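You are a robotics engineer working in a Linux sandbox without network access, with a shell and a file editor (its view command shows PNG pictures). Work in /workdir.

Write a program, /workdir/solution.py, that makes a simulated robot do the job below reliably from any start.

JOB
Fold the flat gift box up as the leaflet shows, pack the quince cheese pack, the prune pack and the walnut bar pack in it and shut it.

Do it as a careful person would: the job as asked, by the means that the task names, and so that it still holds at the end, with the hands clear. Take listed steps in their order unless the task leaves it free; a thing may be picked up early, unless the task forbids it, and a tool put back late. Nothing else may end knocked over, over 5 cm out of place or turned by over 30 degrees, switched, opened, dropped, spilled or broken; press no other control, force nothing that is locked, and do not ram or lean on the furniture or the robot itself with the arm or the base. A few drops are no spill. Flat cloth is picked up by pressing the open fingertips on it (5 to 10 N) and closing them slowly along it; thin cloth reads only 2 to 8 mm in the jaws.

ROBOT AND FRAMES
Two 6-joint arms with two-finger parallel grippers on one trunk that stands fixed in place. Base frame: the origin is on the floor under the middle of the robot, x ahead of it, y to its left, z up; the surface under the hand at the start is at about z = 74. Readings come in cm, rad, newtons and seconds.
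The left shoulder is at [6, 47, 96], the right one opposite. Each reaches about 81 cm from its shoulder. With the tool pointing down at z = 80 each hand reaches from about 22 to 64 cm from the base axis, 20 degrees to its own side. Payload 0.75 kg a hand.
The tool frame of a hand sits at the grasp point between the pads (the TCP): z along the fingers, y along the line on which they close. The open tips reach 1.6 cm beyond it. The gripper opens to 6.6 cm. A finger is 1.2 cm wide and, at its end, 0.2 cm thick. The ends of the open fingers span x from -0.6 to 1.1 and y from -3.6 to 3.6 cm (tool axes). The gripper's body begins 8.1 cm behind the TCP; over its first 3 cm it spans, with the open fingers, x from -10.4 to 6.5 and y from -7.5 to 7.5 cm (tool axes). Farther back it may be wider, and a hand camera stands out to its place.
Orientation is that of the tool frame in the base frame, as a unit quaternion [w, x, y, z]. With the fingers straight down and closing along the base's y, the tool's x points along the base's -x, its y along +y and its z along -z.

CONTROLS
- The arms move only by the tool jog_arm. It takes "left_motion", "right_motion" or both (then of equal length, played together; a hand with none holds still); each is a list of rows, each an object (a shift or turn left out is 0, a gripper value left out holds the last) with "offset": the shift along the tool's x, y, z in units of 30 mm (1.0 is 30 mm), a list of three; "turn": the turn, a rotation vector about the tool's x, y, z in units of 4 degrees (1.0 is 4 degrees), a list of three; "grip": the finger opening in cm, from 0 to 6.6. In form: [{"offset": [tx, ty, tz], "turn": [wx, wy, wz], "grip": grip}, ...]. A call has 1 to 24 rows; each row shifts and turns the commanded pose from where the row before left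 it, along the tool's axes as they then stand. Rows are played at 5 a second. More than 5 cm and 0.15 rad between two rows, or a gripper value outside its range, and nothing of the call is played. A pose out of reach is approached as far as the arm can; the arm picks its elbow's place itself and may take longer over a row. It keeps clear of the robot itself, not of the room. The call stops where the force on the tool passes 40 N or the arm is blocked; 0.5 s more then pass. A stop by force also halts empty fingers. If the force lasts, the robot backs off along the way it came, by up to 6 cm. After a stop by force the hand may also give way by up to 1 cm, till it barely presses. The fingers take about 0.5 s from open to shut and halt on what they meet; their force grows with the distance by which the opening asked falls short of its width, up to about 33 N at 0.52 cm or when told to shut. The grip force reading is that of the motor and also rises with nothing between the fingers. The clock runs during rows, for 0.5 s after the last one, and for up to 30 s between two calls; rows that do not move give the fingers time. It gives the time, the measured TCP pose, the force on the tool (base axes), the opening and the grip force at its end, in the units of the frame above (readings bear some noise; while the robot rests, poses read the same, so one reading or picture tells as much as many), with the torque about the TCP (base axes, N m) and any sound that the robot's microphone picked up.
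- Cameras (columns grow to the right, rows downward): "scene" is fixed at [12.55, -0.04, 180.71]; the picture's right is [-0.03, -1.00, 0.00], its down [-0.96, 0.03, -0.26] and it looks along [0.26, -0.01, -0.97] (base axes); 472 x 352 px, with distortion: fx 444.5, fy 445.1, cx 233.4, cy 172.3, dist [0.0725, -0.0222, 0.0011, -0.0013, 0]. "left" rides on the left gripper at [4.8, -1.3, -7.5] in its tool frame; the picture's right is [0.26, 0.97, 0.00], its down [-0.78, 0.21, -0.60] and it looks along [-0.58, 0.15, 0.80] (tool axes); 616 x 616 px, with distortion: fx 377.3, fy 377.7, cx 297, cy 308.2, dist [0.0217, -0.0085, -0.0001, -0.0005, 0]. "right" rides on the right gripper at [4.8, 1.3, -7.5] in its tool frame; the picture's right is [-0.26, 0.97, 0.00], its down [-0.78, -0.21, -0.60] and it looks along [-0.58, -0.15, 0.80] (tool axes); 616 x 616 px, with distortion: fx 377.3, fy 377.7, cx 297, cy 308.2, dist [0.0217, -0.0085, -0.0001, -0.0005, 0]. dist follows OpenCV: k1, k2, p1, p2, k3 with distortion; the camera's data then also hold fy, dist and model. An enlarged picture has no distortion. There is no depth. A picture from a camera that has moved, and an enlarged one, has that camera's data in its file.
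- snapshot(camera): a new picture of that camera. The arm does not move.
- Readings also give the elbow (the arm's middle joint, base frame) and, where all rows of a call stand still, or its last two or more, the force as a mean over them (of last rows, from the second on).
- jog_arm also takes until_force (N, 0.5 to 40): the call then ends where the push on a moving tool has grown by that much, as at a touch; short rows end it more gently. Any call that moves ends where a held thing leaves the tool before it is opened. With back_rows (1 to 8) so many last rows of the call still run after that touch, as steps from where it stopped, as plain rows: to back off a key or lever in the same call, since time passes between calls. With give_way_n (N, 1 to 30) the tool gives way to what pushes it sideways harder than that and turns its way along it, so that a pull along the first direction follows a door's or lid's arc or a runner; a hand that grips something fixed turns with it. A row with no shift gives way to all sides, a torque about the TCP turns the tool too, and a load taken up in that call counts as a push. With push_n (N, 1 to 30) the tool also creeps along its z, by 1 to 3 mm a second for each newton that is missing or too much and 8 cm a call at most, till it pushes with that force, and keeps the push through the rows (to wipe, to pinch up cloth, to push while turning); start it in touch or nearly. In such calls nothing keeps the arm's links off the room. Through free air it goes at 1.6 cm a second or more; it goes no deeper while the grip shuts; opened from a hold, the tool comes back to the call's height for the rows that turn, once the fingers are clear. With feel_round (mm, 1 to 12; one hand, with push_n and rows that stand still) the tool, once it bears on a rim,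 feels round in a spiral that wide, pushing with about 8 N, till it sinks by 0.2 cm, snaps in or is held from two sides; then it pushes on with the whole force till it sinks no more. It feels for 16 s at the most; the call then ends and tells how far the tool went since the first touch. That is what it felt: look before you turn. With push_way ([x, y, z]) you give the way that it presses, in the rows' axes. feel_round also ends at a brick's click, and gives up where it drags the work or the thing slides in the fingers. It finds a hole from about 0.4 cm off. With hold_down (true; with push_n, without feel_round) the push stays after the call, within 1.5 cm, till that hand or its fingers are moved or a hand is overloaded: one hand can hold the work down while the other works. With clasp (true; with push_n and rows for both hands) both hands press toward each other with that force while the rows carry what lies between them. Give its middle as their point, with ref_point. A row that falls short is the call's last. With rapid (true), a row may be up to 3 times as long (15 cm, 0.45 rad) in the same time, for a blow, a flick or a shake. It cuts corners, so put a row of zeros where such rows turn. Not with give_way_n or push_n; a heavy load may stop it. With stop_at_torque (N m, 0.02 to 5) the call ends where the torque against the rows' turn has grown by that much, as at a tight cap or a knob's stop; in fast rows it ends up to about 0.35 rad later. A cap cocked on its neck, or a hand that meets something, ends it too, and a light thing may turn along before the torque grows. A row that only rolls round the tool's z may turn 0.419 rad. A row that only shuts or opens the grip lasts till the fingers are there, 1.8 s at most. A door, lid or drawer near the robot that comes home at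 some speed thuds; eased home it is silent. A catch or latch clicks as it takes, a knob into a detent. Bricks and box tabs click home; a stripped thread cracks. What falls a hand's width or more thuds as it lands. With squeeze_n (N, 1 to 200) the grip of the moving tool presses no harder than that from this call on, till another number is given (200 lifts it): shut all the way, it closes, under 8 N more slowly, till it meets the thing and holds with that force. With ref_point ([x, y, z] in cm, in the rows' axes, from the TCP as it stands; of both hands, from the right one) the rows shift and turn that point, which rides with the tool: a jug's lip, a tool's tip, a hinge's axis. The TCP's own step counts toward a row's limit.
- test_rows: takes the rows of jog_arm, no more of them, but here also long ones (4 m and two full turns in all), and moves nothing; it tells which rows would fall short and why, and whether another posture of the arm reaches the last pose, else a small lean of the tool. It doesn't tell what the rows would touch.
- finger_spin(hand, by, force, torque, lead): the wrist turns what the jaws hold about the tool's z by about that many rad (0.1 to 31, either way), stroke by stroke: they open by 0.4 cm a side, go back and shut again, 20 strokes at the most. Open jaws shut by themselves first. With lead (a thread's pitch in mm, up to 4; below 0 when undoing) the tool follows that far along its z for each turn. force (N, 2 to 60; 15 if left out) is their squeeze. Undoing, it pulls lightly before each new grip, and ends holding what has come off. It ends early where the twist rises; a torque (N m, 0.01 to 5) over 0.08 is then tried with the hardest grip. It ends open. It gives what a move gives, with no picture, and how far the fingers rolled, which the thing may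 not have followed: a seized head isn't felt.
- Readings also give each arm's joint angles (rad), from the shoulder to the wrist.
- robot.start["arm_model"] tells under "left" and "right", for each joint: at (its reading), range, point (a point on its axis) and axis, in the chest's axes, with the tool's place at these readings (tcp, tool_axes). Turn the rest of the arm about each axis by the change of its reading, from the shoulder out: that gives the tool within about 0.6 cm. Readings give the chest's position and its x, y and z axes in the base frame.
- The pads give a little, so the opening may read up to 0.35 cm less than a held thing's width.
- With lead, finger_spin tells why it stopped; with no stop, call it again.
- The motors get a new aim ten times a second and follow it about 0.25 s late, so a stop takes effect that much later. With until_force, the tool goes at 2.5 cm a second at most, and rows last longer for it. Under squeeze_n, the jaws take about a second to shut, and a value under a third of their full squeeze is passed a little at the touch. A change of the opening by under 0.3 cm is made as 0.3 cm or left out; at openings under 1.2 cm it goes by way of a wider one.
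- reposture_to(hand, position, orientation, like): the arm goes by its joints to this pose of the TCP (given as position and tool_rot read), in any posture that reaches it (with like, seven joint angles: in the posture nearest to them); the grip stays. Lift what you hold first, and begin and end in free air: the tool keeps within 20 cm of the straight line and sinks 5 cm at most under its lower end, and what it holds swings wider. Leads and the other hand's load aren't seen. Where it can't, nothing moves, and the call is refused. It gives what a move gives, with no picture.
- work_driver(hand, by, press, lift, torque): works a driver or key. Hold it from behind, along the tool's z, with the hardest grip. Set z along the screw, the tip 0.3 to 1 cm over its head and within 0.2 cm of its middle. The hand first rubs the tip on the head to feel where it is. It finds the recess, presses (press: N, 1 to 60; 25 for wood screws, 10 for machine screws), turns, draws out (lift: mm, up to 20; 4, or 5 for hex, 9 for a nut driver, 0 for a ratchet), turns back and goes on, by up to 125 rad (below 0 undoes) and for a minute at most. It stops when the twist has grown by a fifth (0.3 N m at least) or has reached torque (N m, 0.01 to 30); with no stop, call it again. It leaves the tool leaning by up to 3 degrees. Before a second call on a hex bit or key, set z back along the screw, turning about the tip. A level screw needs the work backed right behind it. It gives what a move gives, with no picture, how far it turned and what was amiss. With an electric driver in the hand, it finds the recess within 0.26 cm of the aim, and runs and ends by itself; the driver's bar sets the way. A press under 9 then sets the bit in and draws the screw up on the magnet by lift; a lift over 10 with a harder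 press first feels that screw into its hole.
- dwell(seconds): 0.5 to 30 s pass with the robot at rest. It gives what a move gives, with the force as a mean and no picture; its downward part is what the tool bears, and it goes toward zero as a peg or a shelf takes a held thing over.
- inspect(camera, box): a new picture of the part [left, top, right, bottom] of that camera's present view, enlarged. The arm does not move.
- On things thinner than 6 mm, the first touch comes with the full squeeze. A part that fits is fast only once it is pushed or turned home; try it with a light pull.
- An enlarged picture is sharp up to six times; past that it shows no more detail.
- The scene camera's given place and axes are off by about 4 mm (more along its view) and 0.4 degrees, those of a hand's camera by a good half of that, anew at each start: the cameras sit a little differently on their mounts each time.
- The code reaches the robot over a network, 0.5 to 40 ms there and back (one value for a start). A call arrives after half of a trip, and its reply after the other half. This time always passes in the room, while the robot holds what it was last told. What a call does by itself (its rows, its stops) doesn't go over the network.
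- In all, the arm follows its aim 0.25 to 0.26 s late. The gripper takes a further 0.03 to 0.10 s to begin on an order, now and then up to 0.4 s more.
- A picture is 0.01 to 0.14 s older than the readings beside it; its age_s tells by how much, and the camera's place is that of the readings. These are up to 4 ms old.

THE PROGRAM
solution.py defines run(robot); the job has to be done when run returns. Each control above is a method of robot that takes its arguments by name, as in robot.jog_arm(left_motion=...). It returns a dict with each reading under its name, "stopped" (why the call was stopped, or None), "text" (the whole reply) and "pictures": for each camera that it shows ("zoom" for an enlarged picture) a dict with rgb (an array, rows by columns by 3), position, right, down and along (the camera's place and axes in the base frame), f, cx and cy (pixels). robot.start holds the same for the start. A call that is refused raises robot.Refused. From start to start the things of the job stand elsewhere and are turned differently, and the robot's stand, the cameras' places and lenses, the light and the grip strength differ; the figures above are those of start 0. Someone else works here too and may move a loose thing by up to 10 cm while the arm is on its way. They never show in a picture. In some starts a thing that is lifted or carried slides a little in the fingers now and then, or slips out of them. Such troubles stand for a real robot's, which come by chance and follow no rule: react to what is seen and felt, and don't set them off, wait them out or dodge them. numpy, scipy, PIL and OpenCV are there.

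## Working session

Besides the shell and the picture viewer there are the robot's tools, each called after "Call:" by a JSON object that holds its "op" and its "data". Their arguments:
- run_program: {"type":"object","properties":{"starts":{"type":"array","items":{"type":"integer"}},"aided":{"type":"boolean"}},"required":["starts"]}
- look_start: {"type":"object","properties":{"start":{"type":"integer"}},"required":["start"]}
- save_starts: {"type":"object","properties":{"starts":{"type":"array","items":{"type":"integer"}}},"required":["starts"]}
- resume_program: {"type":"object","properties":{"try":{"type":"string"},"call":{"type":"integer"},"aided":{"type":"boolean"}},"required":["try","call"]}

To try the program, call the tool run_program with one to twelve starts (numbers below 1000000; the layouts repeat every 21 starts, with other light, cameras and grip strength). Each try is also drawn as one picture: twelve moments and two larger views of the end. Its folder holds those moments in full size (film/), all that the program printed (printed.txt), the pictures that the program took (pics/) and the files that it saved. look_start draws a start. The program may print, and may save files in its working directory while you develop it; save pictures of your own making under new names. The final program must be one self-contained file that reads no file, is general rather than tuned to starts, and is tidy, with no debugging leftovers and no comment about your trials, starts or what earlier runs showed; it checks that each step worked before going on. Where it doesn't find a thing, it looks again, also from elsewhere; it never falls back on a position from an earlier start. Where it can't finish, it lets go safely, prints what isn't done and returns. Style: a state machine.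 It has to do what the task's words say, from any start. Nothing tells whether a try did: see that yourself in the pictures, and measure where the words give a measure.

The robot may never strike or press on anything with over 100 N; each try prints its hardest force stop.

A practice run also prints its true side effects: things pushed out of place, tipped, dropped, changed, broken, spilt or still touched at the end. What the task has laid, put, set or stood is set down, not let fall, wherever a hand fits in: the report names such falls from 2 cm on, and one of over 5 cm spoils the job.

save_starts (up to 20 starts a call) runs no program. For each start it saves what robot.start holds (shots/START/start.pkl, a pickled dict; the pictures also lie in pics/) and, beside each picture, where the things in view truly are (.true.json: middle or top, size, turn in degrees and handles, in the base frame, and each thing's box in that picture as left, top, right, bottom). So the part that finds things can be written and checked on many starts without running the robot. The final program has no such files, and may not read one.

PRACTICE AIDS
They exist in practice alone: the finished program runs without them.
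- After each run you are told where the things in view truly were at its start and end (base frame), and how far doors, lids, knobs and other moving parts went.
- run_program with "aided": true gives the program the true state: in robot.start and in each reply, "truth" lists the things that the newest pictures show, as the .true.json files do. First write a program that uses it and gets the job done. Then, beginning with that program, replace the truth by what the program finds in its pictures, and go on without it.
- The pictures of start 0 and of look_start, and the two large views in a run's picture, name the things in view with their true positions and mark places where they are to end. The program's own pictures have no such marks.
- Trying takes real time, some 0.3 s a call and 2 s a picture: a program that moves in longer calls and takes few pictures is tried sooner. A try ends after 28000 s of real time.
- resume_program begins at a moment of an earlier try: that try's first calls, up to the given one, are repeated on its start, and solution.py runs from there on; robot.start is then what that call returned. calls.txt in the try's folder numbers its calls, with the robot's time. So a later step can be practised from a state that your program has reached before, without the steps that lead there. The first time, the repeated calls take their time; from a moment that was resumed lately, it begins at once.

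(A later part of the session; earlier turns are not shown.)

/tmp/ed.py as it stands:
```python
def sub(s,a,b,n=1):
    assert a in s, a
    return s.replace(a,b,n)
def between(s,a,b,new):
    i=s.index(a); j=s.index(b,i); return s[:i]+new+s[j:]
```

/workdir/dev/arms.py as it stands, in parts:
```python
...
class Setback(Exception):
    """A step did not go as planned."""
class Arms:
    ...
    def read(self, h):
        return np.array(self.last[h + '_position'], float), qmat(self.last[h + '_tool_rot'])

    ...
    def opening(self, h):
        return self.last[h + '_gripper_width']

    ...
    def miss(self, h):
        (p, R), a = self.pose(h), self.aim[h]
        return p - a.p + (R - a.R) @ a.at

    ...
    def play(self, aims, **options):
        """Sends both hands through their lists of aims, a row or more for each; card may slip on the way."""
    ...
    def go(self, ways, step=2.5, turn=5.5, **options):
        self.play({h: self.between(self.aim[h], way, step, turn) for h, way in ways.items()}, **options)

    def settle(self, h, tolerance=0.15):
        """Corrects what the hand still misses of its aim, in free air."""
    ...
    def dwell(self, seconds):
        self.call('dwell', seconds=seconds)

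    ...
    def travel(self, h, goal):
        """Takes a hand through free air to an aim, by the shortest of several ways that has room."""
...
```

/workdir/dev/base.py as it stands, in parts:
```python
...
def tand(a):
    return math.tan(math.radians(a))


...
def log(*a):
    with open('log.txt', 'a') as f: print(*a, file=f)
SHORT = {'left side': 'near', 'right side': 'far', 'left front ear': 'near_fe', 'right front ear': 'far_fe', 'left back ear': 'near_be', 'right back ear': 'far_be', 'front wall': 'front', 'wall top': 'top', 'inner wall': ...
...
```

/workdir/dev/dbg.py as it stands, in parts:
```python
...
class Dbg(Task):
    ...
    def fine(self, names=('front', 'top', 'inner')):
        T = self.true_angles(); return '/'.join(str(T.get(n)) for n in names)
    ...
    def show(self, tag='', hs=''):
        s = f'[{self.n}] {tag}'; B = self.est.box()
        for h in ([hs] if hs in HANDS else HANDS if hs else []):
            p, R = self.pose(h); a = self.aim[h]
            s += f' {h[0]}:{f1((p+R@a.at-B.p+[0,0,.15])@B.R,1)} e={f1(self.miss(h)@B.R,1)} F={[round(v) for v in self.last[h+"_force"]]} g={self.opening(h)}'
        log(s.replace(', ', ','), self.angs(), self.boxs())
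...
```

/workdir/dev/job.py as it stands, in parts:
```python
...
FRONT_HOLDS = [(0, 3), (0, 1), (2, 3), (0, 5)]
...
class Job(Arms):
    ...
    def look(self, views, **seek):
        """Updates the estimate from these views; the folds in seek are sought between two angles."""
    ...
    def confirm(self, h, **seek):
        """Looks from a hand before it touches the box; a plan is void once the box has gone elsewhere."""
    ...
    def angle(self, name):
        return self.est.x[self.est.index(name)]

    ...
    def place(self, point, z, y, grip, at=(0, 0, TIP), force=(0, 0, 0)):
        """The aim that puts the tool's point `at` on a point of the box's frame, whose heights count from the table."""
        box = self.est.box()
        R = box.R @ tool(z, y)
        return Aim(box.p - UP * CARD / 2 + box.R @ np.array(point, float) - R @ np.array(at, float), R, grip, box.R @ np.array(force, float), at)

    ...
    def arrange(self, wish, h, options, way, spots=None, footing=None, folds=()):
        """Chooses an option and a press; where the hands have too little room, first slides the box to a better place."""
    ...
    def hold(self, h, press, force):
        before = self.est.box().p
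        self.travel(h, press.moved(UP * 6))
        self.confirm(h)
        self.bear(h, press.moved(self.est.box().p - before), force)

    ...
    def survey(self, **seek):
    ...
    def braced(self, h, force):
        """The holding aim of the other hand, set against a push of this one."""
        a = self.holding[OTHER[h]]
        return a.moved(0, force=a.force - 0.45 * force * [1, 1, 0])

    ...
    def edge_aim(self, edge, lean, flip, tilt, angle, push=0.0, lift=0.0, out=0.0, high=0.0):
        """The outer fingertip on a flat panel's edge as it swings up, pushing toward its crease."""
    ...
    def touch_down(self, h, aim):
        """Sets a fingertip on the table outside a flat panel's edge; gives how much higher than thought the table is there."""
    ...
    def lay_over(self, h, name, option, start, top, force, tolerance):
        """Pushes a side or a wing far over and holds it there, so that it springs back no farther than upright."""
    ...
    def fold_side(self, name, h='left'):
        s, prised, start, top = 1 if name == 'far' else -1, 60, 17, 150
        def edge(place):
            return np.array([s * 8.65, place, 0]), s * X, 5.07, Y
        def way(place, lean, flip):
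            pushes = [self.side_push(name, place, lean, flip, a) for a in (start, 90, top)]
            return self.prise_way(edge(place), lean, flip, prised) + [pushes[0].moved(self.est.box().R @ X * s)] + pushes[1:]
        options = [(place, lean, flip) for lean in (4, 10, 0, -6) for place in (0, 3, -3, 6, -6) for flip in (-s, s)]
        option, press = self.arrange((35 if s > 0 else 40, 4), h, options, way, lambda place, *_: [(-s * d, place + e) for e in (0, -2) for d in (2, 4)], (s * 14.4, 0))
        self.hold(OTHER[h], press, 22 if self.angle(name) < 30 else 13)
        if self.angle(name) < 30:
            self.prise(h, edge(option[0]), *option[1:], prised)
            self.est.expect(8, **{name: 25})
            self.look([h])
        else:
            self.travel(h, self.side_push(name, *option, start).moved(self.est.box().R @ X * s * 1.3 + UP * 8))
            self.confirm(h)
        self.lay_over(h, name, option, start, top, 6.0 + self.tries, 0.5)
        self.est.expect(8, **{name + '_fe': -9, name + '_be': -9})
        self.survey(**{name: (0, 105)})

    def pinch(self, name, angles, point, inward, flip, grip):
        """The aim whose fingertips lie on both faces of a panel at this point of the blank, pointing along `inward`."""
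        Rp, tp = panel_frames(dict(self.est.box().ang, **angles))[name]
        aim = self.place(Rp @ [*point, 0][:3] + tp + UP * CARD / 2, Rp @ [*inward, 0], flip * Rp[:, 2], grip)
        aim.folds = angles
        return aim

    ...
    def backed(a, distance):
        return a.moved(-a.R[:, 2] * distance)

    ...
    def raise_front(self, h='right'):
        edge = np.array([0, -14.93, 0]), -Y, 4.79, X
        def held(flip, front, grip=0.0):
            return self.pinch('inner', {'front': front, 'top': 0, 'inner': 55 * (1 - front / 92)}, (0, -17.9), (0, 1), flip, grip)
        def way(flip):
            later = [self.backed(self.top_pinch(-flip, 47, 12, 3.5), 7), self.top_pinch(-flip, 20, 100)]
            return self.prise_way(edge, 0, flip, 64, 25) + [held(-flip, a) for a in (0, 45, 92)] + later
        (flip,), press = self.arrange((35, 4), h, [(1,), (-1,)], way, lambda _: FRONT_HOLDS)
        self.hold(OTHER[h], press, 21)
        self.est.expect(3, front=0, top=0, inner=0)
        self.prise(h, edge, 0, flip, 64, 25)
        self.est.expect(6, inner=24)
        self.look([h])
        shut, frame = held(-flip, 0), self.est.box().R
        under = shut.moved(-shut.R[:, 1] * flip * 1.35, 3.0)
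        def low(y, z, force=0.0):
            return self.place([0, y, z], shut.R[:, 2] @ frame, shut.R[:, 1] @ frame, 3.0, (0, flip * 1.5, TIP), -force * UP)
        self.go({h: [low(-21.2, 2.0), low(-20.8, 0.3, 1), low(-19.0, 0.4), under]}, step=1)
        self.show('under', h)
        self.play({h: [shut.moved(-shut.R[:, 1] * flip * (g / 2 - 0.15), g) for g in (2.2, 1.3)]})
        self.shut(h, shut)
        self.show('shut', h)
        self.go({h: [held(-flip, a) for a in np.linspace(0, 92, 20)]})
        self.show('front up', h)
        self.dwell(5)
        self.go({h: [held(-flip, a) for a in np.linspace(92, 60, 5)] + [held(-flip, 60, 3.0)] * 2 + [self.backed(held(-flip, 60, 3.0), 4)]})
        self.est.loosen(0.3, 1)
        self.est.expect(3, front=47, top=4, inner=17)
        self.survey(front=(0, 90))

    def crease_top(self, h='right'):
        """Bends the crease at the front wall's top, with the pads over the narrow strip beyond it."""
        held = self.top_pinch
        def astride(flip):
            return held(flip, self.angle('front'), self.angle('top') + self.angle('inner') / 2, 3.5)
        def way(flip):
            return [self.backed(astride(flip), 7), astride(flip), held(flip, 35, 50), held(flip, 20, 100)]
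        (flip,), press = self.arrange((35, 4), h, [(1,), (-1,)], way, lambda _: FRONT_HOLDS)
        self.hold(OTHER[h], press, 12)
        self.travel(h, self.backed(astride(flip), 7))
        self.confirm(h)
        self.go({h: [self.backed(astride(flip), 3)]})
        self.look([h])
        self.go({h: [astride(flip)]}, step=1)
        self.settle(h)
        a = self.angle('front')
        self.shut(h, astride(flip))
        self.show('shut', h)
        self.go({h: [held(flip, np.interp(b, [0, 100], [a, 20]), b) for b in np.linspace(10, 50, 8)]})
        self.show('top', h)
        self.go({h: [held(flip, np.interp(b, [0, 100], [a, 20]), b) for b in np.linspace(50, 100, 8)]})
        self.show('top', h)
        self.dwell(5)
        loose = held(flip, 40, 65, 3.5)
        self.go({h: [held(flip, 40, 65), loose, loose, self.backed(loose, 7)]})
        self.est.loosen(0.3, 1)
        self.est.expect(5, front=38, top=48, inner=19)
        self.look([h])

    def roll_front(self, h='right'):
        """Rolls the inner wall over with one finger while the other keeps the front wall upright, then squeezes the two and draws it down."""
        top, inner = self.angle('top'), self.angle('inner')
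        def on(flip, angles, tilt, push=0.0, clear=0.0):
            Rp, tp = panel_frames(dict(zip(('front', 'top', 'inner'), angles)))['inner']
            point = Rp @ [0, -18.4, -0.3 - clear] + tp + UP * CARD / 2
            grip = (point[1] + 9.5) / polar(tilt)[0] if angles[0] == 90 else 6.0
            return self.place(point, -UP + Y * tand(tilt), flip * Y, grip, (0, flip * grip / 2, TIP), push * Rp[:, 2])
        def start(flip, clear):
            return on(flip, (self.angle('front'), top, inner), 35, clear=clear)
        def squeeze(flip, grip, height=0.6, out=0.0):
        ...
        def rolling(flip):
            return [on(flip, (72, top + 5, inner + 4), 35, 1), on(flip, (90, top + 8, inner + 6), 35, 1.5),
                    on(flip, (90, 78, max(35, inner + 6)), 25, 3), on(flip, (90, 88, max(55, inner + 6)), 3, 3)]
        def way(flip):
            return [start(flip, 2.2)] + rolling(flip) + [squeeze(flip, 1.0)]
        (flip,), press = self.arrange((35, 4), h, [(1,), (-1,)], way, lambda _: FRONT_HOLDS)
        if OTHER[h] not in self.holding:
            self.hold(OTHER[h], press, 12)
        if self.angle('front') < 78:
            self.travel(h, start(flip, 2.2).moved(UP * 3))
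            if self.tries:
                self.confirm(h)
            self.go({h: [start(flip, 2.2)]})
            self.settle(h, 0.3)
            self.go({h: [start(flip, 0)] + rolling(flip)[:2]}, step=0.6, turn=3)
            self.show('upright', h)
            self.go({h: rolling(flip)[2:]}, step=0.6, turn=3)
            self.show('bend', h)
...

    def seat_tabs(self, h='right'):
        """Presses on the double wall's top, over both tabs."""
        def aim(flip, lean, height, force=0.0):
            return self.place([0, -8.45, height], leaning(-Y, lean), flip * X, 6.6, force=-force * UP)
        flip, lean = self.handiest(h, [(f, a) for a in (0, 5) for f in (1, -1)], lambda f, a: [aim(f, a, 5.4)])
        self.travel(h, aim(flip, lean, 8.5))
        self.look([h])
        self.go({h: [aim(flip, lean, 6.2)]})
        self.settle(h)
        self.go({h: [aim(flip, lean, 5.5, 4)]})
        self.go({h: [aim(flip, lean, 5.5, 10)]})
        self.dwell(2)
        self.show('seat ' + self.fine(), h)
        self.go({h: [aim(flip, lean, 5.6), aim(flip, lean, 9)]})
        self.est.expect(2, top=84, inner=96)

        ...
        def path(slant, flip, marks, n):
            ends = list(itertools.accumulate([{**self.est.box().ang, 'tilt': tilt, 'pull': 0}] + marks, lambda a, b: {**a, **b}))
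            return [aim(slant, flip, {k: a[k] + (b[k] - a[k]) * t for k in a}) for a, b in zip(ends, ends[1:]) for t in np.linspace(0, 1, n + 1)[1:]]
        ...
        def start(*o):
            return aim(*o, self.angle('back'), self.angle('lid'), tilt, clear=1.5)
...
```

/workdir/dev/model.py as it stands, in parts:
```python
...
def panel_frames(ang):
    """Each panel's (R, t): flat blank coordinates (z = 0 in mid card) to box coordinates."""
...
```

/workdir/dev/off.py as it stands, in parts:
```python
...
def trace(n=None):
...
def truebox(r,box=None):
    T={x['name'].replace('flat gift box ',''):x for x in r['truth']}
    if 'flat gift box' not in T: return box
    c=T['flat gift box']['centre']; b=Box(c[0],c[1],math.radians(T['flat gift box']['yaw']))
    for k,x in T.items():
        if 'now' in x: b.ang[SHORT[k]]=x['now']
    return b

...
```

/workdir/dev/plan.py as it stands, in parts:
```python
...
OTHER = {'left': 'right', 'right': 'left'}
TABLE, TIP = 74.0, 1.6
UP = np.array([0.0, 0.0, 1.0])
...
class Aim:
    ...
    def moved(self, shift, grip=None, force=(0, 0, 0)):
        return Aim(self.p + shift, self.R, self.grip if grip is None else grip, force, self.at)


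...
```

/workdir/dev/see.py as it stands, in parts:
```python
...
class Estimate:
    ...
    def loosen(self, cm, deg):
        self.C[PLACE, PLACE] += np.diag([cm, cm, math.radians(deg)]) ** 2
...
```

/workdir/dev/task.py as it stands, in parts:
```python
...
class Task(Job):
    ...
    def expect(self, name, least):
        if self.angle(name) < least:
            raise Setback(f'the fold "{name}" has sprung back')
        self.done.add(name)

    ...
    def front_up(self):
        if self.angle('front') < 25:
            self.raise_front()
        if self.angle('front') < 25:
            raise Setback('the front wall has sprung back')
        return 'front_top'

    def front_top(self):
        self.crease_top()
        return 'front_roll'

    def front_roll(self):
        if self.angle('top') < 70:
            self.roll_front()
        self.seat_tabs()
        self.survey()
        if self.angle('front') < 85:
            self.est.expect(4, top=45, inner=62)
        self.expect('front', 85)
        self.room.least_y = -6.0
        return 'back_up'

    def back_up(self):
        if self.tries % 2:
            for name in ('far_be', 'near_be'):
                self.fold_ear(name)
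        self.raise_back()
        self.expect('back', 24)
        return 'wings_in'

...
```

```bash
cd /workdir/dev; cat > /tmp/sd2.py <<'E'
exec(open('/workdir/dev/off.py').read())
import re
for d in sorted(glob.glob(f'/workdir/runs/{sys.argv[1]}_start*')):
    name=d.split('/')[-1]; T=trace(name); L=open(d+'/log.txt').read().split('\n')
    def angs(n):
        a={}
        for t in T[:n+1]:
            for x in t[2].get('truth') or []:
                if 'now' in x: a[SHORT[x['name'].replace('flat gift box ','')]]=(x['now'],t[0])
        return a
    out=name[4:]; st=None; seen=0
    for l in L:
        if l.startswith('=='): st=l.split()[1]
        m=re.match(r'\[(\d+)\] (shut|top|upright|bend|low|squeeze|pushed) ',l)
        if m and st in('front_top','front_roll'):
            n=int(m[1]); a=angs(n); f=lambda k:f"{a[k][0]:.0f}"+('' if a[k][1]==n else '?')
            out+=f" | {m[2][:3]} {f('front')}/{f('top')}/{f('inner')}"
            if m[2] in('shut','top'): out+=' g'+re.search(r'g=([\d.]+)',l)[1]
            if m[2] in('upright','bend'): out+=f" s{f('near')},{f('far')} e{f('near_fe')},{f('far_fe')}"
            if m[2]=='pushed': break
    print(out)
E
python3 /tmp/sd2.py 049
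```

```text
start1 | shu 47/4/18 g0.24 | top 39/33/18 g0.24 | top 25/73/29 g0.32 | upr 84/55/34 s87,83 e90,89 | ben 88/91/60 s89,89 e90,90 | low 88/93/57 | squ 90/72/108 | pus 90/82/98
start10 | shu 50/4/14 g0.24 | top 44/26/19 g0.24 | top 29/73/24 g0.32 | upr 85/55/31 s85,82 e89,93 | ben 88/85/59 s89,89 e89,89 | low 90/93/57 | squ 90/71/109 | pus 90/78/103
start11 | shu 49/9/11 g0.24 | top 38/40/12 g0.24 | top 22/83/20 g0.28 | upr 80/61/34 s88,82 e89,94 | ben 88/93/60 s89,89 e90,90 | low 88/94/57 | squ 90/78/102 | pus 90/84/96
start12 | shu 48/6/10 g0.23 | top 40/32/15 g0.28 | top 27/76/20 g0.3 | upr 87/60/19 s85,83 e91,93 | ben 88/97/47 s90,90 e90,90 | low 89/97/54 | squ 89/71/103 | upr 74/54/60 s90,92 e111,122 | ben 83/3/108 s85,92 e90,123 | upr 77/43/71 s90,92 e110,120 | ben 85/2/109 s85,92 e90,122 | upr 78/41/72 s88,92 e102,122 | ben 86/1/109 s85,92 e90,122
start16 | shu 54/4/11 g0.21 | top 46/28/18 g0.26 | top 29/72/25 g0.31 | upr 86/55/28 s87,83 e89,90 | ben 88/92/55 s89,89 e90,90 | low 89/96/54 | squ 90/70/110 | pus 90/83/98
start18 | shu 39/7/8 g0.23 | top 35/35/12 g0.23 | top 23/85/13 g0.23 | upr 87/64/11 s85,83 e92,93 | ben 88/97/44 s90,90 e90,90 | low 89/97/52 | squ 90/80/101 | pus 90/82/99
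start4 | shu 45/3/16 g0.24 | top 39/23/25 g0.29 | top 24/74/26 g0.29 | upr 83/55/27 s85,84 e90,89 | ben 86/71/70 s90,90 e89,89 | low 88/86/65 | squ 90/73/107 | pus 90/81/99
start5 | shu 51/4/13 g0.22 | top 42/31/17 g0.26 | top 30/71/25 g0.3 | upr 88/53/28 s85,83 e91,93 | ben 88/95/52 s90,90 e90,90 | low 89/96/54 | squ 90/73/108 | pus 90/83/98
start6 | shu 46/3/16 g0.22 | top 39/18/31 g0.29 | top 22/66/34 g0.29 | upr 88/50/28 s86,83 e89,93 | ben 88/50/89 s86,85 e89,89 | low 88/50/98 | squ 90/59/120 | pus 90/61/119
start7 | shu 46/6/9 g0.24 | top 39/25/20 g0.31 | top 22/77/21 g0.31 | upr 84/60/18 s86,83 e90,88 | ben 88/94/55 s90,90 e90,90 | low 89/96/54 | squ 90/74/107 | pus 90/80/100
start8 | shu 51/1/14 g0.26 | top 44/15/29 g0.41 | top 26/68/32 g0.41 | upr 84/52/32 s85,83 e89,89 | ben 88/71/72 s87,87 e89,89 | low 88/79/72 | squ 90/72/108 | pus 90/72/108
start9
```

```bash
cd /workdir/dev; cp job.py task.py see.py old/; python3 - <<'E'
import sys; sys.path.insert(0,'/tmp')
from ed import *
s=open('job.py').read()
s=sub(s,"s, prised, start, top = 1 if name == 'far' else -1, 60, 17, 150","s, prised, start, top = 1 if name == 'far' else -1, 60, 17, 153")
s=sub(s,"self.lay_over(h, name, option, start, top, 6.0 + self.tries, 0.5)\n        self.est.expect(8, **{name + '_fe': -9, name + '_be': -9})",
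"self.lay_over(h, name, option, start, top, 11.0 if s > 0 else 7.5, 0.5)\n        self.est.expect(8, **{name + '_fe': -12, name + '_be': -12})")
s=sub(s,"""        def held(flip, front, grip=0.0):
            return self.pinch('inner', {'front': front, 'top': 0, 'inner': 55 * (1 - front / 92)}, (0, -17.9), (0, 1), flip, grip)""",
"""        def held(flip, front, grip=0.0):
            return self.pinch('inner', {'front': front, 'top': 0, 'inner': np.interp(front, [0, 70, 92], [55, 5, -18])}, (0, -17.9), (0, 1), flip, grip)""")
s=sub(s,"self.est.expect(3, front=47, top=4, inner=17)","self.est.expect(3, front=46, top=3, inner=10)")
s=sub(s,"self.est.expect(5, front=38, top=48, inner=19)","self.est.expect(5, front=38, top=48, inner=13)")
s=between(s,"        def start(flip, clear):","    def seat_tabs",'''        def behind(flip, front, tilt, clear=0.0):
            Rp, tp = panel_frames({'front': front})['front']
            return self.place(Rp @ [0, -13.0, -0.2 - clear] + tp, -UP + Y * tand(tilt), flip * Y, 6.2, (0, -flip * 3.1, TIP), 3 * (not clear) * Rp[:, 2])
        def squeeze(flip, grip, height=0.6, out=0.0):
            return self.place([0, grip / 2 - 9.31 - out, height], -UP, flip * Y, grip)
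        def rising(flip):
            if top + inner > 90:
                return [behind(flip, front, 55, 1.5), behind(flip, front, 55), behind(flip, (front + 90) / 2, 42), behind(flip, 90, 28)]
            return [on(flip, (front, top, inner), 35, clear=2.2), on(flip, (front, top, inner), 35),
                    on(flip, (72, top + 5, inner + 4), 35, 1), on(flip, (90, top + 8, inner + 6), 35, 1.5)]
        def rolling(flip):
            return [on(flip, (90, 78, max(35, inner + 6)), 25 if inner < 40 else 10, 3), on(flip, (90, 88, max(55, inner + 10)), 3, 3)]
        (flip,), press = self.arrange((35, 4), h, [(1,), (-1,)], lambda f: rising(f) * (front < 78) + rolling(f) + [squeeze(f, 1.0)], lambda _: FRONT_HOLDS)
        if OTHER[h] not in self.holding:
            self.hold(OTHER[h], press, 12)
        if self.angle('front') < 78:
            self.travel(h, self.backed(rising(flip)[0], 3))
            if self.tries:
                self.confirm(h)
            self.go({h: rising(flip)[:1]})
            self.settle(h, 0.3)
            self.go({h: rising(flip)[1:]}, step=0.6, turn=3)
            self.show('upright', h)
            self.go({h: rolling(flip)}, step=0.6, turn=3)
            self.show('bend', h)
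            if self.miss(h)[2] > 2:
                raise Setback('the inner wall has caught on the ears')
        else:
            self.travel(h, squeeze(flip, 4.4, 8, 1.0))
            self.confirm(h)
            self.go({h: [squeeze(flip, 4.4, 1.5, 1.0)]}, step=1)
        self.go({h: [squeeze(flip, 3.4)]}, step=0.6)
        self.show('low', h)
        self.play({h: [squeeze(flip, g, z) for g, z in ((2.8, 0.7), (2.2, 1.0), (1.7, 1.5), (1.3, 2.0)) for _ in range(2)]})
        self.est.expect(4, front=52, top=52, inner=60)
        for gently in (8, 11, 14, 9):
            self.play({h: [squeeze(flip, 1.0, 2.3).moved(0, 0.0)] * 4}, squeeze_n=200)
            self.show(f'squeeze {self.fine()}', h)
            if not 0.5 < self.opening(h) < 1.9:
                raise Setback('the inner wall has not rolled in')
            down = [(2.3, 0)] * 3 + [(2.0, 0.5), (1.7, 1), (1.4, 1.2), (1.1, 1.2), (0.9, 1.2), (0.9, 1.2)]
            self.play({h: [squeeze(flip, 1.0, z).moved(0, 0.0, -f * min(gently, 10) * UP) for z, f in down]}, squeeze_n=gently)
            self.show(f'pushed {gently} {self.fine()} {self.last[h + "_grasp_force"]}', h)
            if self.clicks:
                break
            if self.opening(h) > 1.0:
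                self.play({h: [squeeze(flip, 1.0, z).moved(0, 0.0) for z in (0.9, 0.9, 0.9, 1.3, 1.3)]}, squeeze_n=200)
                self.show(f'low squeeze {self.fine()}', h)
            self.play({h: [squeeze(flip, 1.0, z).moved(0, 1.5) for z in (0.9, 0.9, 1.6, 2.3)]})
        self.go({h: [squeeze(flip, 1.0, 0.9).moved(0, 3.0)] * 2 + [squeeze(flip, 1.0, 7.5).moved(0, 3.0)]}, squeeze_n=200)
        self.show(f'rolled {self.fine()}', h)
        self.est.loosen(0.3, 1)

''')
s=sub(s,"top, inner = self.angle('top'), self.angle('inner')","front, top, inner = (self.angle(name) for name in ('front', 'top', 'inner'))")
s=sub(s,"if self.angle('front') < 78:\n            self.travel(h, self.backed(rising","if front < 78:\n            self.travel(h, self.backed(rising")
open('job.py','w').write(s)
s=open('task.py').read()
s=between(s,"    def front_roll(self):","    def back_up",'''    def front_roll(self):
        if not self.clicks:
            self.roll_front()
        if not self.clicks:
            self.survey(front=(21, 90))
        if self.clicks or self.angle('front') > 84:
            self.est.expect(2, front=90, far=89, near=89, far_fe=90, near_fe=90, top=79, inner=101)
            self.seat_tabs()
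            self.survey()
        if not self.clicks or self.angle('front') < 85:
            self.clicks = 0
            self.est.expect(4, top=52, inner=60)
            raise Setback('the tabs have not clicked')
        self.done.add('front')
        self.room.least_y = -6.0
        return 'back_up'

''')
open('task.py','w').write(s)
E
grep -n "def moved" -A8 plan.py; cat e3.py; grep -n "def box_gap" -B2 -A14 plan.py; grep -n "class Room" -A50 plan.py
```

```text
22:    def moved(self, shift, grip=None, force=(0, 0, 0)):
23-        return Aim(self.p + shift, self.R, self.grip if grip is None else grip, force, self.at)
24-
25-
26-def finger_edges(grip, sides=(1, -1)):
27-    """Points along the long edges of the tapering fingers, in tool axes."""
28-    u = np.arange(0, 6.5, 0.1)
29-    return np.vstack([np.column_stack([a * (0.6 + 0.3 * u), s * (grip / 2 + t * (0.2 + 0.4 * u)), TIP - u])
30-                      for s in sides for a in (1, -1) for t in (0, 1)])
--
128:def moved_by(moves, points):
129-    """These points after each of the moves, which are a turn and a shift."""
130-    return np.asarray(points) @ moves[0].swapaxes(1, 2) + moves[1][:, None]
131-
132-
133-def swept(h, aims, room, box=None, moves=STAY):
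134-    """The least room that a hand has at these aims after each move of the work, and the balls that it fills after the first."""
135-    P, R = moved_by(moves, [a.p for a in aims]), moves[0][:, None] @ np.array([a.R for a in aims])
136-    q, elbows, beyond = postures(h, P, R)
class Exp(Dbg):
    twist = 0
    def edge_aim(self, edge, lean, flip, tilt, angle, push=0.0, lift=0.0, out=0.0, high=0.0):
        crease, outward, length, along = edge
        c, s = polar(angle)
        radial, tangent = c * outward + s * UP, c * UP - s * outward
        z = -UP - outward * tand(tilt) - along * tand(lean)
        y = flip * (outward + along * tand(self.twist) * np.sign(lean))
        low = -np.sign(tool(z, y)[2, 0]) * 0.6 * min(1, abs(lean) / 5)
        point = crease + (length + out) * radial + UP * (0.05 + high)
        return self.place(point, z, y, 6.6, (low, flip * 3.3, TIP), lift * tangent - push * radial)
    def braced(self, h, force):
        a = self.holding[OTHER[h]]
        return a.moved(0, force=a.force - 0.4 * force * [1, 1, 0])
    def felt(self, h):
        q = self.read_joints(h); qc = ik(h, *self.sent[h], q); p, R, axes, pts = fk(h, q, True)
        sag = SAG * (np.cross(axes, p - R[:, 2] * 10 - pts) @ [0, 0, -0.01])
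        J = np.cross(axes, p + R[:, 2] * TIP - pts) / 100
        return np.linalg.lstsq(J / (SLACK * STIFF)[:, None], (qc - q + sag) / SLACK, rcond=None)[0] @ self.est.box().R
    def trial(self, h, edge, names, tag, lean, flip, tilt, twist, push, down=-3, top=15, end=None, lift=3.5):
        g = OTHER[h]; self.twist = twist
        def aim(*args, **kw):
            return self.edge_aim(edge, lean, flip, tilt, *args, **kw)
        key = f'{tag} lean {lean} tilt {tilt} twist {twist} push {push} down {down} top {top}'
        if swept(h, [aim(0, out=1.5), aim(0, out=1.2, high=3)], self.room)[0][0] < 0: return log('T', key, ': NOROOM')
        try:
            self.travel(h, aim(0, out=0.9, high=2))
            self.look([h]); p0 = np.array(self.truth['flat gift box']['centre'][:2])
            self.go({h: [aim(0, out=0.7, high=0.5), aim(0, lift=down, out=0.7)]})
            z0 = self.miss(h)[2]
            for part in (0.55, 1):
                a = aim(0, push * part, down)
                self.go({h: [a], g: [self.braced(h, a.force)]})
            e0, f0 = self.miss(h) @ self.est.box().R, self.felt(h)
            angles = [a for a in 60 * np.linspace(0, 1, 24) ** 1.5 if a <= top]
            way = [aim(a, np.interp(a, [8, 35], [push, end or push]), lift * min(1, a * edge[2] / 110)) for a in angles]
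            self.play({h: way, g: [self.braced(h, a.force) for a in way]})
            moved = np.linalg.norm(np.array(self.truth['flat gift box']['centre'][:2]) - p0)
            log(f'T {key} : {self.fine(names)} z0={z0:.2f} e0={f1(e0)} F0={f1(f0,0)} e={f1(self.miss(h) @ self.est.box().R)} F={f1(self.felt(h),0)} H={f1(self.felt(g),0)} moved={moved:.1f}'.replace(', ', ','), self.boxs())
            self.go({h: [aim(top * .6, out=0.3), aim(top * .3, out=1.2), aim(top * .3, out=1.2, high=3)], g: [self.holding[g]]})
            self.est.loosen(0.2, 0.6)
        except Setback as s:
            log('T', key, ': SETBACK', str(s)[:60])
            self.go({h: [self.aim[h].moved(UP * 3)]})
            self.bear(g, self.holding[g].moved(0), 22)
def run(robot):
    b = Exp(robot); rng = np.random.default_rng(int(abs(robot.start['left_position'][0]) * 100))
    b.orient(); b.calibrate(); b.clear()
    b.drag(33.5, 7, 0.03); b.drag(33.5, 7, 0.03)
    far = [(10, -1, 5, 0, 8.5), (10, -1, 5, 0, 5), (12, -1, 10, 0, 5), (15, -1, 6, 12, 5), (15, -1, 6, 12, 8), (4, -1, 9, 0, 5), (15, -1, 6, 12, 5, -7)]
    front = [(0, -1, 25, 0, 8), (0, -1, 25, 0, 5), (0, -1, 12, 0, 5), (10, -1, 15, 10, 5), (10, -1, 15, 10, 8)]
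    for name, h, edge, names, spots, opts, top, full in (('far', 'left', (np.array([8.65, 0, 0]), X, 5.07, Y), ('far',), [(-2, -2), (-4, -2)], far, 15, far[3]), ('front', 'right', (np.array([0, -14.93, 0]), -Y, 4.79, X), ('front', 'top', 'inner'), [(0, 3), (0, 5)], front, 20, front[3])):
        _, _, press = b.choose(h, [()], lambda: [b.edge_aim(edge, *opts[0][:3], 0)], lambda: spots, least=-5)
        b.hold(OTHER[h], press, 22)
        for _ in range(2):
            for i in rng.permutation(len(opts)):
                b.trial(h, edge, names, name, *opts[i], top=top)
        b.trial(h, edge, names, name, *full, top=60, end=8)
        b.est.expect(10, **{names[-1]: 22})
        b.survey()
    log('END')
66-
67-
68:def box_gap(balls, box):
69-    """How far the balls stay from the panels, each taken as the rectangle round it."""
70-    Rs, ts = box.frames()
71-    local = np.einsum('pbi,pij->pbj', balls[None, :, :3] - ts[:, None], Rs)
72-    out = np.maximum(np.maximum(PANEL_LOW[:, None] - local, local - PANEL_HIGH[:, None]), 0)
73-    return np.min(np.linalg.norm(out, axis=2) - balls[:, 3])
74-
75-
76-PANEL_LOW = np.array([[*np.min(p[3], 0), -CARD / 2] for p in PANELS.values()])
77-PANEL_HIGH = np.array([[*np.max(p[3], 0), CARD / 2] for p in PANELS.values()])
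78-
79-
80-class Room:
81-    """What stands round the work: the robot's own plate, the table and the leaflet."""
82-
--
95-        return np.min(np.max([front, -s, s - LEAFLET[0], z - LEAFLET[1]], 0) - balls[..., 3], -1)
96-
97:    def box_gap(self, corners):
98-        """How well a box stands: clear of the leaflet and the robot, with its base on the table."""
99-        points = np.concatenate([corners, 0 * corners[..., :1]], -1)
100-        return np.minimum(np.minimum(self.leaflet_gap(points), plate_gap(points)), corners[..., :4, 0].min(-1) - self.near_edge + 2.5)
101-
102-    def on_table(self, points):
103-        i, j = np.clip(np.round((points[:, :2] - MAP_LOW) / CELL).astype(int), 0, np.array(MAP_SHAPE) - 1).T
104-        return self.top[i, j].all()
105-
106-    def open_top(self):
107-        """The cells of the table's map that the leaflet cannot hide."""
108-        a, b = self.foot
109-        along = unit(b - a)
110-        return self.top & ((plan_points(TABLE)[:, :2] - a) @ [along[1], -along[0]] < -1.5).reshape(MAP_SHAPE)
111-
80:class Room:
81-    """What stands round the work: the robot's own plate, the table and the leaflet."""
82-
83-    def __init__(self):
84-        self.near_edge = PLATE_EDGE
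85-        self.foot, self.top = None, None
86-        self.least_y = 2.0
87-
88-    def leaflet_gap(self, balls):
89-        if self.foot is None:
90-            return 99.0
91-        a, b = self.foot
92-        along = unit(b - a)
93-        s, d, z = (balls[..., :2] - a) @ along, (balls[..., :2] - a) @ [along[1], -along[0]], balls[..., 2] - TABLE
94-        front = z * math.sin(LEAFLET_LEAN) - d * math.cos(LEAFLET_LEAN)
95-        return np.min(np.max([front, -s, s - LEAFLET[0], z - LEAFLET[1]], 0) - balls[..., 3], -1)
96-
97-    def box_gap(self, corners):
98-        """How well a box stands: clear of the leaflet and the robot, with its base on the table."""
99-        points = np.concatenate([corners, 0 * corners[..., :1]], -1)
100-        return np.minimum(np.minimum(self.leaflet_gap(points), plate_gap(points)), corners[..., :4, 0].min(-1) - self.near_edge + 2.5)
101-
102-    def on_table(self, points):
103-        i, j = np.clip(np.round((points[:, :2] - MAP_LOW) / CELL).astype(int), 0, np.array(MAP_SHAPE) - 1).T
104-        return self.top[i, j].all()
105-
106-    def open_top(self):
107-        """The cells of the table's map that the leaflet cannot hide."""
108-        a, b = self.foot
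109-        along = unit(b - a)
110-        return self.top & ((plan_points(TABLE)[:, :2] - a) @ [along[1], -along[0]] < -1.5).reshape(MAP_SHAPE)
111-
112-    def places(self):
113-        """Places (x, y, yaw) to which the box may be slid."""
114-        return np.array(list(itertools.product(np.arange(30.0, 46), np.arange(self.least_y, 11, 2.0), np.radians(range(-10, 11, 5)))))
115-
116-    def gap(self, balls):
117-        table = np.min(balls[..., FINGERS:, 2] - balls[..., FINGERS:, 3], -1) - TABLE
118-        return np.minimum(np.minimum(plate_gap(balls) + 0.3, table), self.leaflet_gap(balls) - 0.3)
119-
120-
121-def ease(q):
122-    """How far postures are from the ends of the arm's reach and of its joints, weighed like centimetres."""
123-    stretch = np.sqrt(UPPER ** 2 + FORE ** 2 + 2 * UPPER * FORE * np.cos(q[..., 2] - UPPER_BEND))
124-    joints = np.minimum(q - LIMITS[:, 0], LIMITS[:, 1] - q).min(-1)
125-    return np.min([59.6 - stretch, 12 * (joints - 0.08), 10 * (q[..., 4] - 0.25)], 0)
126-
127-
128-def moved_by(moves, points):
129-    """These points after each of the moves, which are a turn and a shift."""
130-    return np.asarray(points) @ moves[0].swapaxes(1, 2) + moves[1][:, None]
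```

```bash
cd /workdir/dev; cat > e4.py <<'E'
class Exp(Dbg):
    def prise(self, h, edge, lean, flip, top, tilt=8, lift=3.5):
        def aim(*args, high=0.0, **kw):
            return self.edge_aim(edge, lean, flip, tilt, *args, high=high + level, **kw)
        def lead(aims):
            self.play({h: aims, g: [self.braced(h, a.force) for a in aims]})
        g, level = OTHER[h], 0.0
        level = self.touch_down(h, aim)
        for push, down, top in ((7, -4, 6), (9, -4, 10), (9, -4, 14), (9, -4, 30)):
            log('T', push, down, top)
            lead([aim(0, 0, down, out=0.7), aim(0, 0, down, out=0.2), aim(0, 3, down), aim(0, 5, down)])
            self.show('in5 ' + self.fine(('far',)), 'both')
            lead([aim(0, push, down)])
            self.show('in ' + self.fine(('far',)), 'both')
            for a in np.arange(2, top + 1, 2 if top < 20 else 4):
                lead([aim(b, push, lift * min(1, b / 22)) for b in (a - 1, a)])
                self.show(f'a{a} ' + self.fine(('far',)), h)
            self.dwell(10)
            self.show('dwelt ' + self.fine(('far',)), 'both')
            self.go({h: [aim(top * .7, out=0.3), aim(top * .5, out=1.2), aim(0, out=1.0, high=0.5)], g: [self.holding[g]]})
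            self.dwell(2)
            self.show('off ' + self.fine(('far',)), 'both')
            self.est.loosen(0.3, 1); self.look([h])
        raise KeyError
def run(robot):
    b = Exp(robot); b.fold_side('far')
E
./mk e4.py 049_start9 sides108
```

```text
resume 049_start9 call 108
```

Call:
{"op": "resume_program", "data": {"try": "049_start9", "call": 108, "aided": true}}

```text
start 9: the program ran to its end; ended at 347 s after 75 calls; force stops 0; side effects: sweet box is still touched; picture: runs/050_start9/film.png
truly, at the start (base frame, cm): flat gift box middle [46.2, 8.3, 74.1], turned -14.0 degrees; quince cheese pack middle [35.4, -18.5, 75.1], turned -65.0 degrees; flat gift box inside top [46.2, 8.5, 74.3], turned -14.0 degrees; prune pack middle [41.1, -34.3, 75.1], turned -165.0 degrees; walnut bar pack middle [49.0, -23.1, 75.0], turned 125.0 degrees; flat gift box left side middle [35.3, 11.1, 74.1], turned to 0.0 degrees (shut 90.0, open 0.0); flat gift box left front ear middle [32.4, -0.3, 74.1], turned to -0.0 degrees (shut 90.0, open 0.0); flat gift box left back ear middle [38.2, 22.4, 74.1], turned to 0.0 degrees (shut 90.0, open 0.0); flat gift box front wall middle [43.3, -3.1, 74.1], turned to -0.0 degrees (shut 90.0, open 0.0); flat gift box wall top middle [42.6, -5.9, 74.1], turned to -0.0 degrees (shut 90.0, open 0.0); flat gift box back wall middle [49.1, 19.7, 74.1], turned to -0.0 degrees (shut 90.0, open 0.0); flat gift box inner wall middle [41.9, -8.6, 74.1], turned to 0.0 degrees (shut 90.0, open 0.0); flat gift box right side middle [57.1, 5.5, 74.1], turned to 0.0 degrees (shut 90.0, open 0.0); flat gift box right front ear middle [54.1, -5.9, 74.1], turned to -0.0 degrees (shut 90.0, open 0.0); flat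 gift box left lid wing middle [42.1, 33.4, 74.1], turned to 0.0 degrees (shut 90.0, open 0.0); flat gift box right back ear middle [59.9, 16.8, 74.1], turned to 0.0 degrees (shut 90.0, open 0.0)
truly, at the end (base frame, cm): flat gift box middle [37.8, 9.5, 74.1], turned 1.0 degrees; quince cheese pack middle [32.6, -27.2, 75.1], turned 0.0 degrees; flat gift box inside top [37.8, 9.6, 74.3], turned 1.0 degrees; prune pack middle [41.1, -34.3, 75.1], turned -165.0 degrees; walnut bar pack middle [49.6, -28.9, 75.0], turned 125.0 degrees; flat gift box right side middle [49.1, 9.7, 74.1], turned to 0.0 degrees (shut 90.0, open 0.0); flat gift box left side middle [29.0, 9.3, 76.7], turned to 86.6 degrees (shut 90.0, open 0.0); flat gift box front wall middle [38.1, -2.3, 74.2], turned to 0.3 degrees (shut 90.0, open 0.0); flat gift box left front ear middle [28.6, -2.4, 76.7], turned to -13.2 degrees (shut 90.0, open 0.0); flat gift box wall top middle [38.2, -5.1, 74.2], turned to -0.1 degrees (shut 90.0, open 0.0); flat gift box right front ear middle [49.3, -2.0, 74.2], turned to 0.3 degrees (shut 90.0, open 0.0); flat gift box right back ear middle [48.8, 21.4, 74.2], turned to 0.4 degrees (shut 90.0, open 0.0); flat gift box inner wall middle [38.2, -8.0, 74.2], turned to 0.0 degrees (shut 90.0, open 0.0); flat gift box back wall middle [37.6, 21.2, 74.1], turned to 0.1 degrees (shut 90.0, open 0.0); flat gift box left back ear middle [28.1, 20.9, 76.7], turned to -13.2 degrees (shut 90.0, open 0.0); flat gift box right lid wing middle [47.5, 32.9, 74.2], turned to 0.3 degrees (shut 90.0, open 0.0)
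truly, parts that move: flat gift box left side turns from 90 (shut) to 0 (open) degrees: 0 at the start, 0 to 147 on the way, 86.6 at the end; flat gift box left front ear turns from 90 (shut) to 0 (open) degrees: -0 at the start, -28.7 to 0.1 on the way, -13.2 at the end; flat gift box left back ear turns from 90 (shut) to 0 (open) degrees: 0 at the start, -28.6 to 0 on the way, -13.2 at the end; flat gift box front wall turns from 90 (shut) to 0 (open) degrees: -0 at the start, -0.1 to 0.4 on the way, 0.3 at the end; flat gift box wall top turns from 90 (shut) to 0 (open) degrees: -0 at the start, -0.3 to 0.4 on the way, -0.1 at the end; flat gift box back wall turns from 90 (shut) to 0 (open) degrees: -0 at the start, -0.2 to 0.1 on the way, 0.1 at the end; flat gift box inner wall turns from 90 (shut) to 0 (open) degrees: 0 at the start, 0 to 0.4 on the way, 0 at the end; flat gift box right side turns from 90 (shut) to 0 (open) degrees: 0 at the start, 0 to 6.3 on the way, 0 at the end
```

```bash
cd /workdir/runs; cut -c1-200 $(ls -d 050* | tail -1)/log.txt | sed 's/WRONG.*}//' | tail -52
```

```text
T 9 -4 10
[146] in5 0.4 l:[13.5,0.3,-0.1] e=[-0.2,0.3,0.1] F=[16,-7,3] g=6.6 r:[-2.3,-1.7,0.8] e=[-0.2,0.2,0.1] F=[-5,-4,29] g=5.07  
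[147] in 0.4 l:[13.4,0.3,-0.1] e=[-0.3,0.3,0.0] F=[23,-8,3] g=6.6 r:[-2.3,-1.7,0.8] e=[-0.2,0.2,0.1] F=[-4,-4,30] g=5.16  
[148] a2 1.3 l:[13.4,0.5,0.0] e=[-0.3,0.5,-0.0] F=[9,2,-3] g=6.6 far=1 box=37.8,9.2,1
[149] a4 1.5 l:[13.4,0.5,0.0] e=[-0.4,0.5,-0.2] F=[12,0,-5] g=6.6 far=2 box=37.8,9.3,1
[150] a6 2.0 l:[13.4,0.5,0.1] e=[-0.3,0.5,-0.3] F=[22,-7,-6] g=6.6  
[151] a8 2.6 l:[13.4,0.6,0.2] e=[-0.3,0.6,-0.4] F=[23,-9,-6] g=6.6 far=3 
[152] a10 5.1 l:[13.3,0.6,0.4] e=[-0.3,0.6,-0.4] F=[25,-9,-7] g=6.6 far=5 
[153] dwelt 6.3 l:[13.3,0.7,0.5] e=[-0.4,0.7,-0.3] F=[20,-5,-5] g=6.6 r:[-2.4,-1.6,0.8] e=[-0.3,0.3,0.1] F=[-6,-3,30] g=5.13 far=6 box=37.7,9.3,1
[155] off 1.0 l:[15.0,-0.0,0.9] e=[0.3,-0.0,0.5] F=[7,-6,-1] g=6.57 r:[-2.5,-1.6,0.8] e=[-0.4,0.3,0.1] F=[-8,-8,29] g=5.01 far=1 
[156] look l* 0.20 14 d=[0.1,-0.5,-1.0]   
T 9 -4 14
[157] in5 1.0 l:[13.4,0.2,-0.1] e=[-0.3,0.2,0.0] F=[16,-7,4] g=6.6 r:[-2.4,-1.6,0.8] e=[-0.3,0.3,0.1] F=[0,-1,29] g=5.1  
[158] in 1.0 l:[13.3,0.3,-0.1] e=[-0.4,0.3,0.1] F=[19,-5,0] g=6.6 r:[-2.4,-1.6,0.8] e=[-0.3,0.3,0.1] F=[-7,-5,29] g=5.13  box=37.7,9.4,1
[159] a2 1.0 l:[13.3,0.5,-0.0] e=[-0.4,0.5,-0.1] F=[26,-10,-5] g=6.6  
[160] a4 1.0 l:[13.3,0.4,0.0] e=[-0.4,0.4,-0.2] F=[18,-4,-5] g=6.6  
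[161] a6 1.0 l:[13.3,0.5,0.2] e=[-0.4,0.5,-0.2] F=[18,-3,-5] g=6.6  
[162] a8 -0.0 l:[11.2,-0.8,0.2] e=[-2.5,-0.8,-0.4] F=[12,-6,0] g=6.6 far=0 
[163] a10 -0.0 l:[10.7,-1.2,0.2] e=[-3.0,-1.2,-0.5] F=[11,-7,-2] g=6.57  
[164] a12 -0.0 l:[10.3,-1.3,0.2] e=[-3.3,-1.3,-0.7] F=[8,-4,-5] g=6.6  
[165] a14 0.0 l:[9.9,-1.7,0.2] e=[-3.7,-1.7,-0.9] F=[11,-10,-3] g=6.57  
[166] dwelt 0.0 l:[9.8,-1.7,0.3] e=[-3.8,-1.7,-0.8] F=[8,-6,-2] g=6.57 r:[-2.3,-1.5,0.8] e=[-0.2,0.4,0.1] F=[-5,0,28] g=5.1  box=37.8,9.4,1
[168] off 0.0 l:[14.9,0.3,0.7] e=[0.2,0.3,0.3] F=[2,0,2] g=6.57 r:[-2.4,-1.5,0.8] e=[-0.3,0.4,0.1] F=[-4,-3,26] g=5.01  
[169] look l* 0.24 16 d=[0.0,-0.6,-1.0]   
T 9 -4 30
[170] in5 0.0 l:[13.4,0.3,-0.1] e=[-0.3,0.3,0.1] F=[9,-2,2] g=6.6 r:[-2.4,-1.5,0.8] e=[-0.3,0.4,0.1] F=[-1,1,27] g=5.07  
[171] in 0.0 l:[13.4,0.4,-0.1] e=[-0.4,0.4,0.1] F=[19,-6,1] g=6.6 r:[-2.3,-1.5,0.8] e=[-0.3,0.4,0.1] F=[-6,-2,25] g=5.1  
[172] a2 0.0 l:[13.3,0.6,-0.1] e=[-0.4,0.6,-0.1] F=[16,-2,-5] g=6.6  
[173] a6 0.0 l:[13.3,0.7,0.1] e=[-0.4,0.7,-0.3] F=[14,1,-5] g=6.6  
[174] a10 -0.0 l:[10.9,-0.9,0.2] e=[-2.8,-0.9,-0.5] F=[14,-9,-2] g=6.6  
[175] a14 -0.0 l:[10.1,-1.5,0.2] e=[-3.4,-1.5,-0.9] F=[14,-9,-5] g=6.57  
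[176] a18 -0.0 l:[9.6,-1.5,0.2] e=[-3.9,-1.5,-1.2] F=[12,-8,-5] g=6.57  
[177] a22 -0.0 l:[9.2,-1.5,0.4] e=[-4.1,-1.5,-1.4] F=[9,-8,-6] g=6.57  
[178] a26 0.0 l:[9.1,-1.5,0.7] e=[-4.1,-1.5,-1.3] F=[15,-12,-6] g=6.57  
[179] a30 0.0 l:[9.0,-1.4,0.8] e=[-4.1,-1.4,-1.6] F=[12,-10,-6] g=6.57  
[180] dwelt 0.0 l:[8.9,-1.5,1.0] e=[-4.1,-1.5,-1.4] F=[7,-6,-4] g=6.57 r:[-2.2,-1.5,0.8] e=[-0.2,0.4,0.1] F=[-10,-6,28] g=5.1  box=37.8,9.5,1
[182] off 0.0 l:[15.0,0.1,0.5] e=[0.3,0.1,0.2] F=[-11,7,3] g=6.57 r:[-2.3,-1.5,0.8] e=[-0.2,0.4,0.1] F=[-2,0,27] g=4.98  
[183] look l* 0.22 15 d=[0.0,-0.7,-1.0]   
Traceback (most recent call last):
  File "solution.py", line 2214, in run
    try: _run(robot)
         ~~~~^^^^^^^
  File "solution.py", line 2207, in run
    b = Exp(robot); b.fold_side('far')
                    ~~~~~~~~~~~^^^^^^^
  File "solution.py", line 1220, in fold_side
    self.prise(h, edge(option[0]), *option[1:], prised)
    ~~~~~~~~~~^^^^^^^^^^^^^^^^^^^^^^^^^^^^^^^^^^^^^^^^^
  File "solution.py", line 2205, in prise
    raise KeyError
KeyError
```

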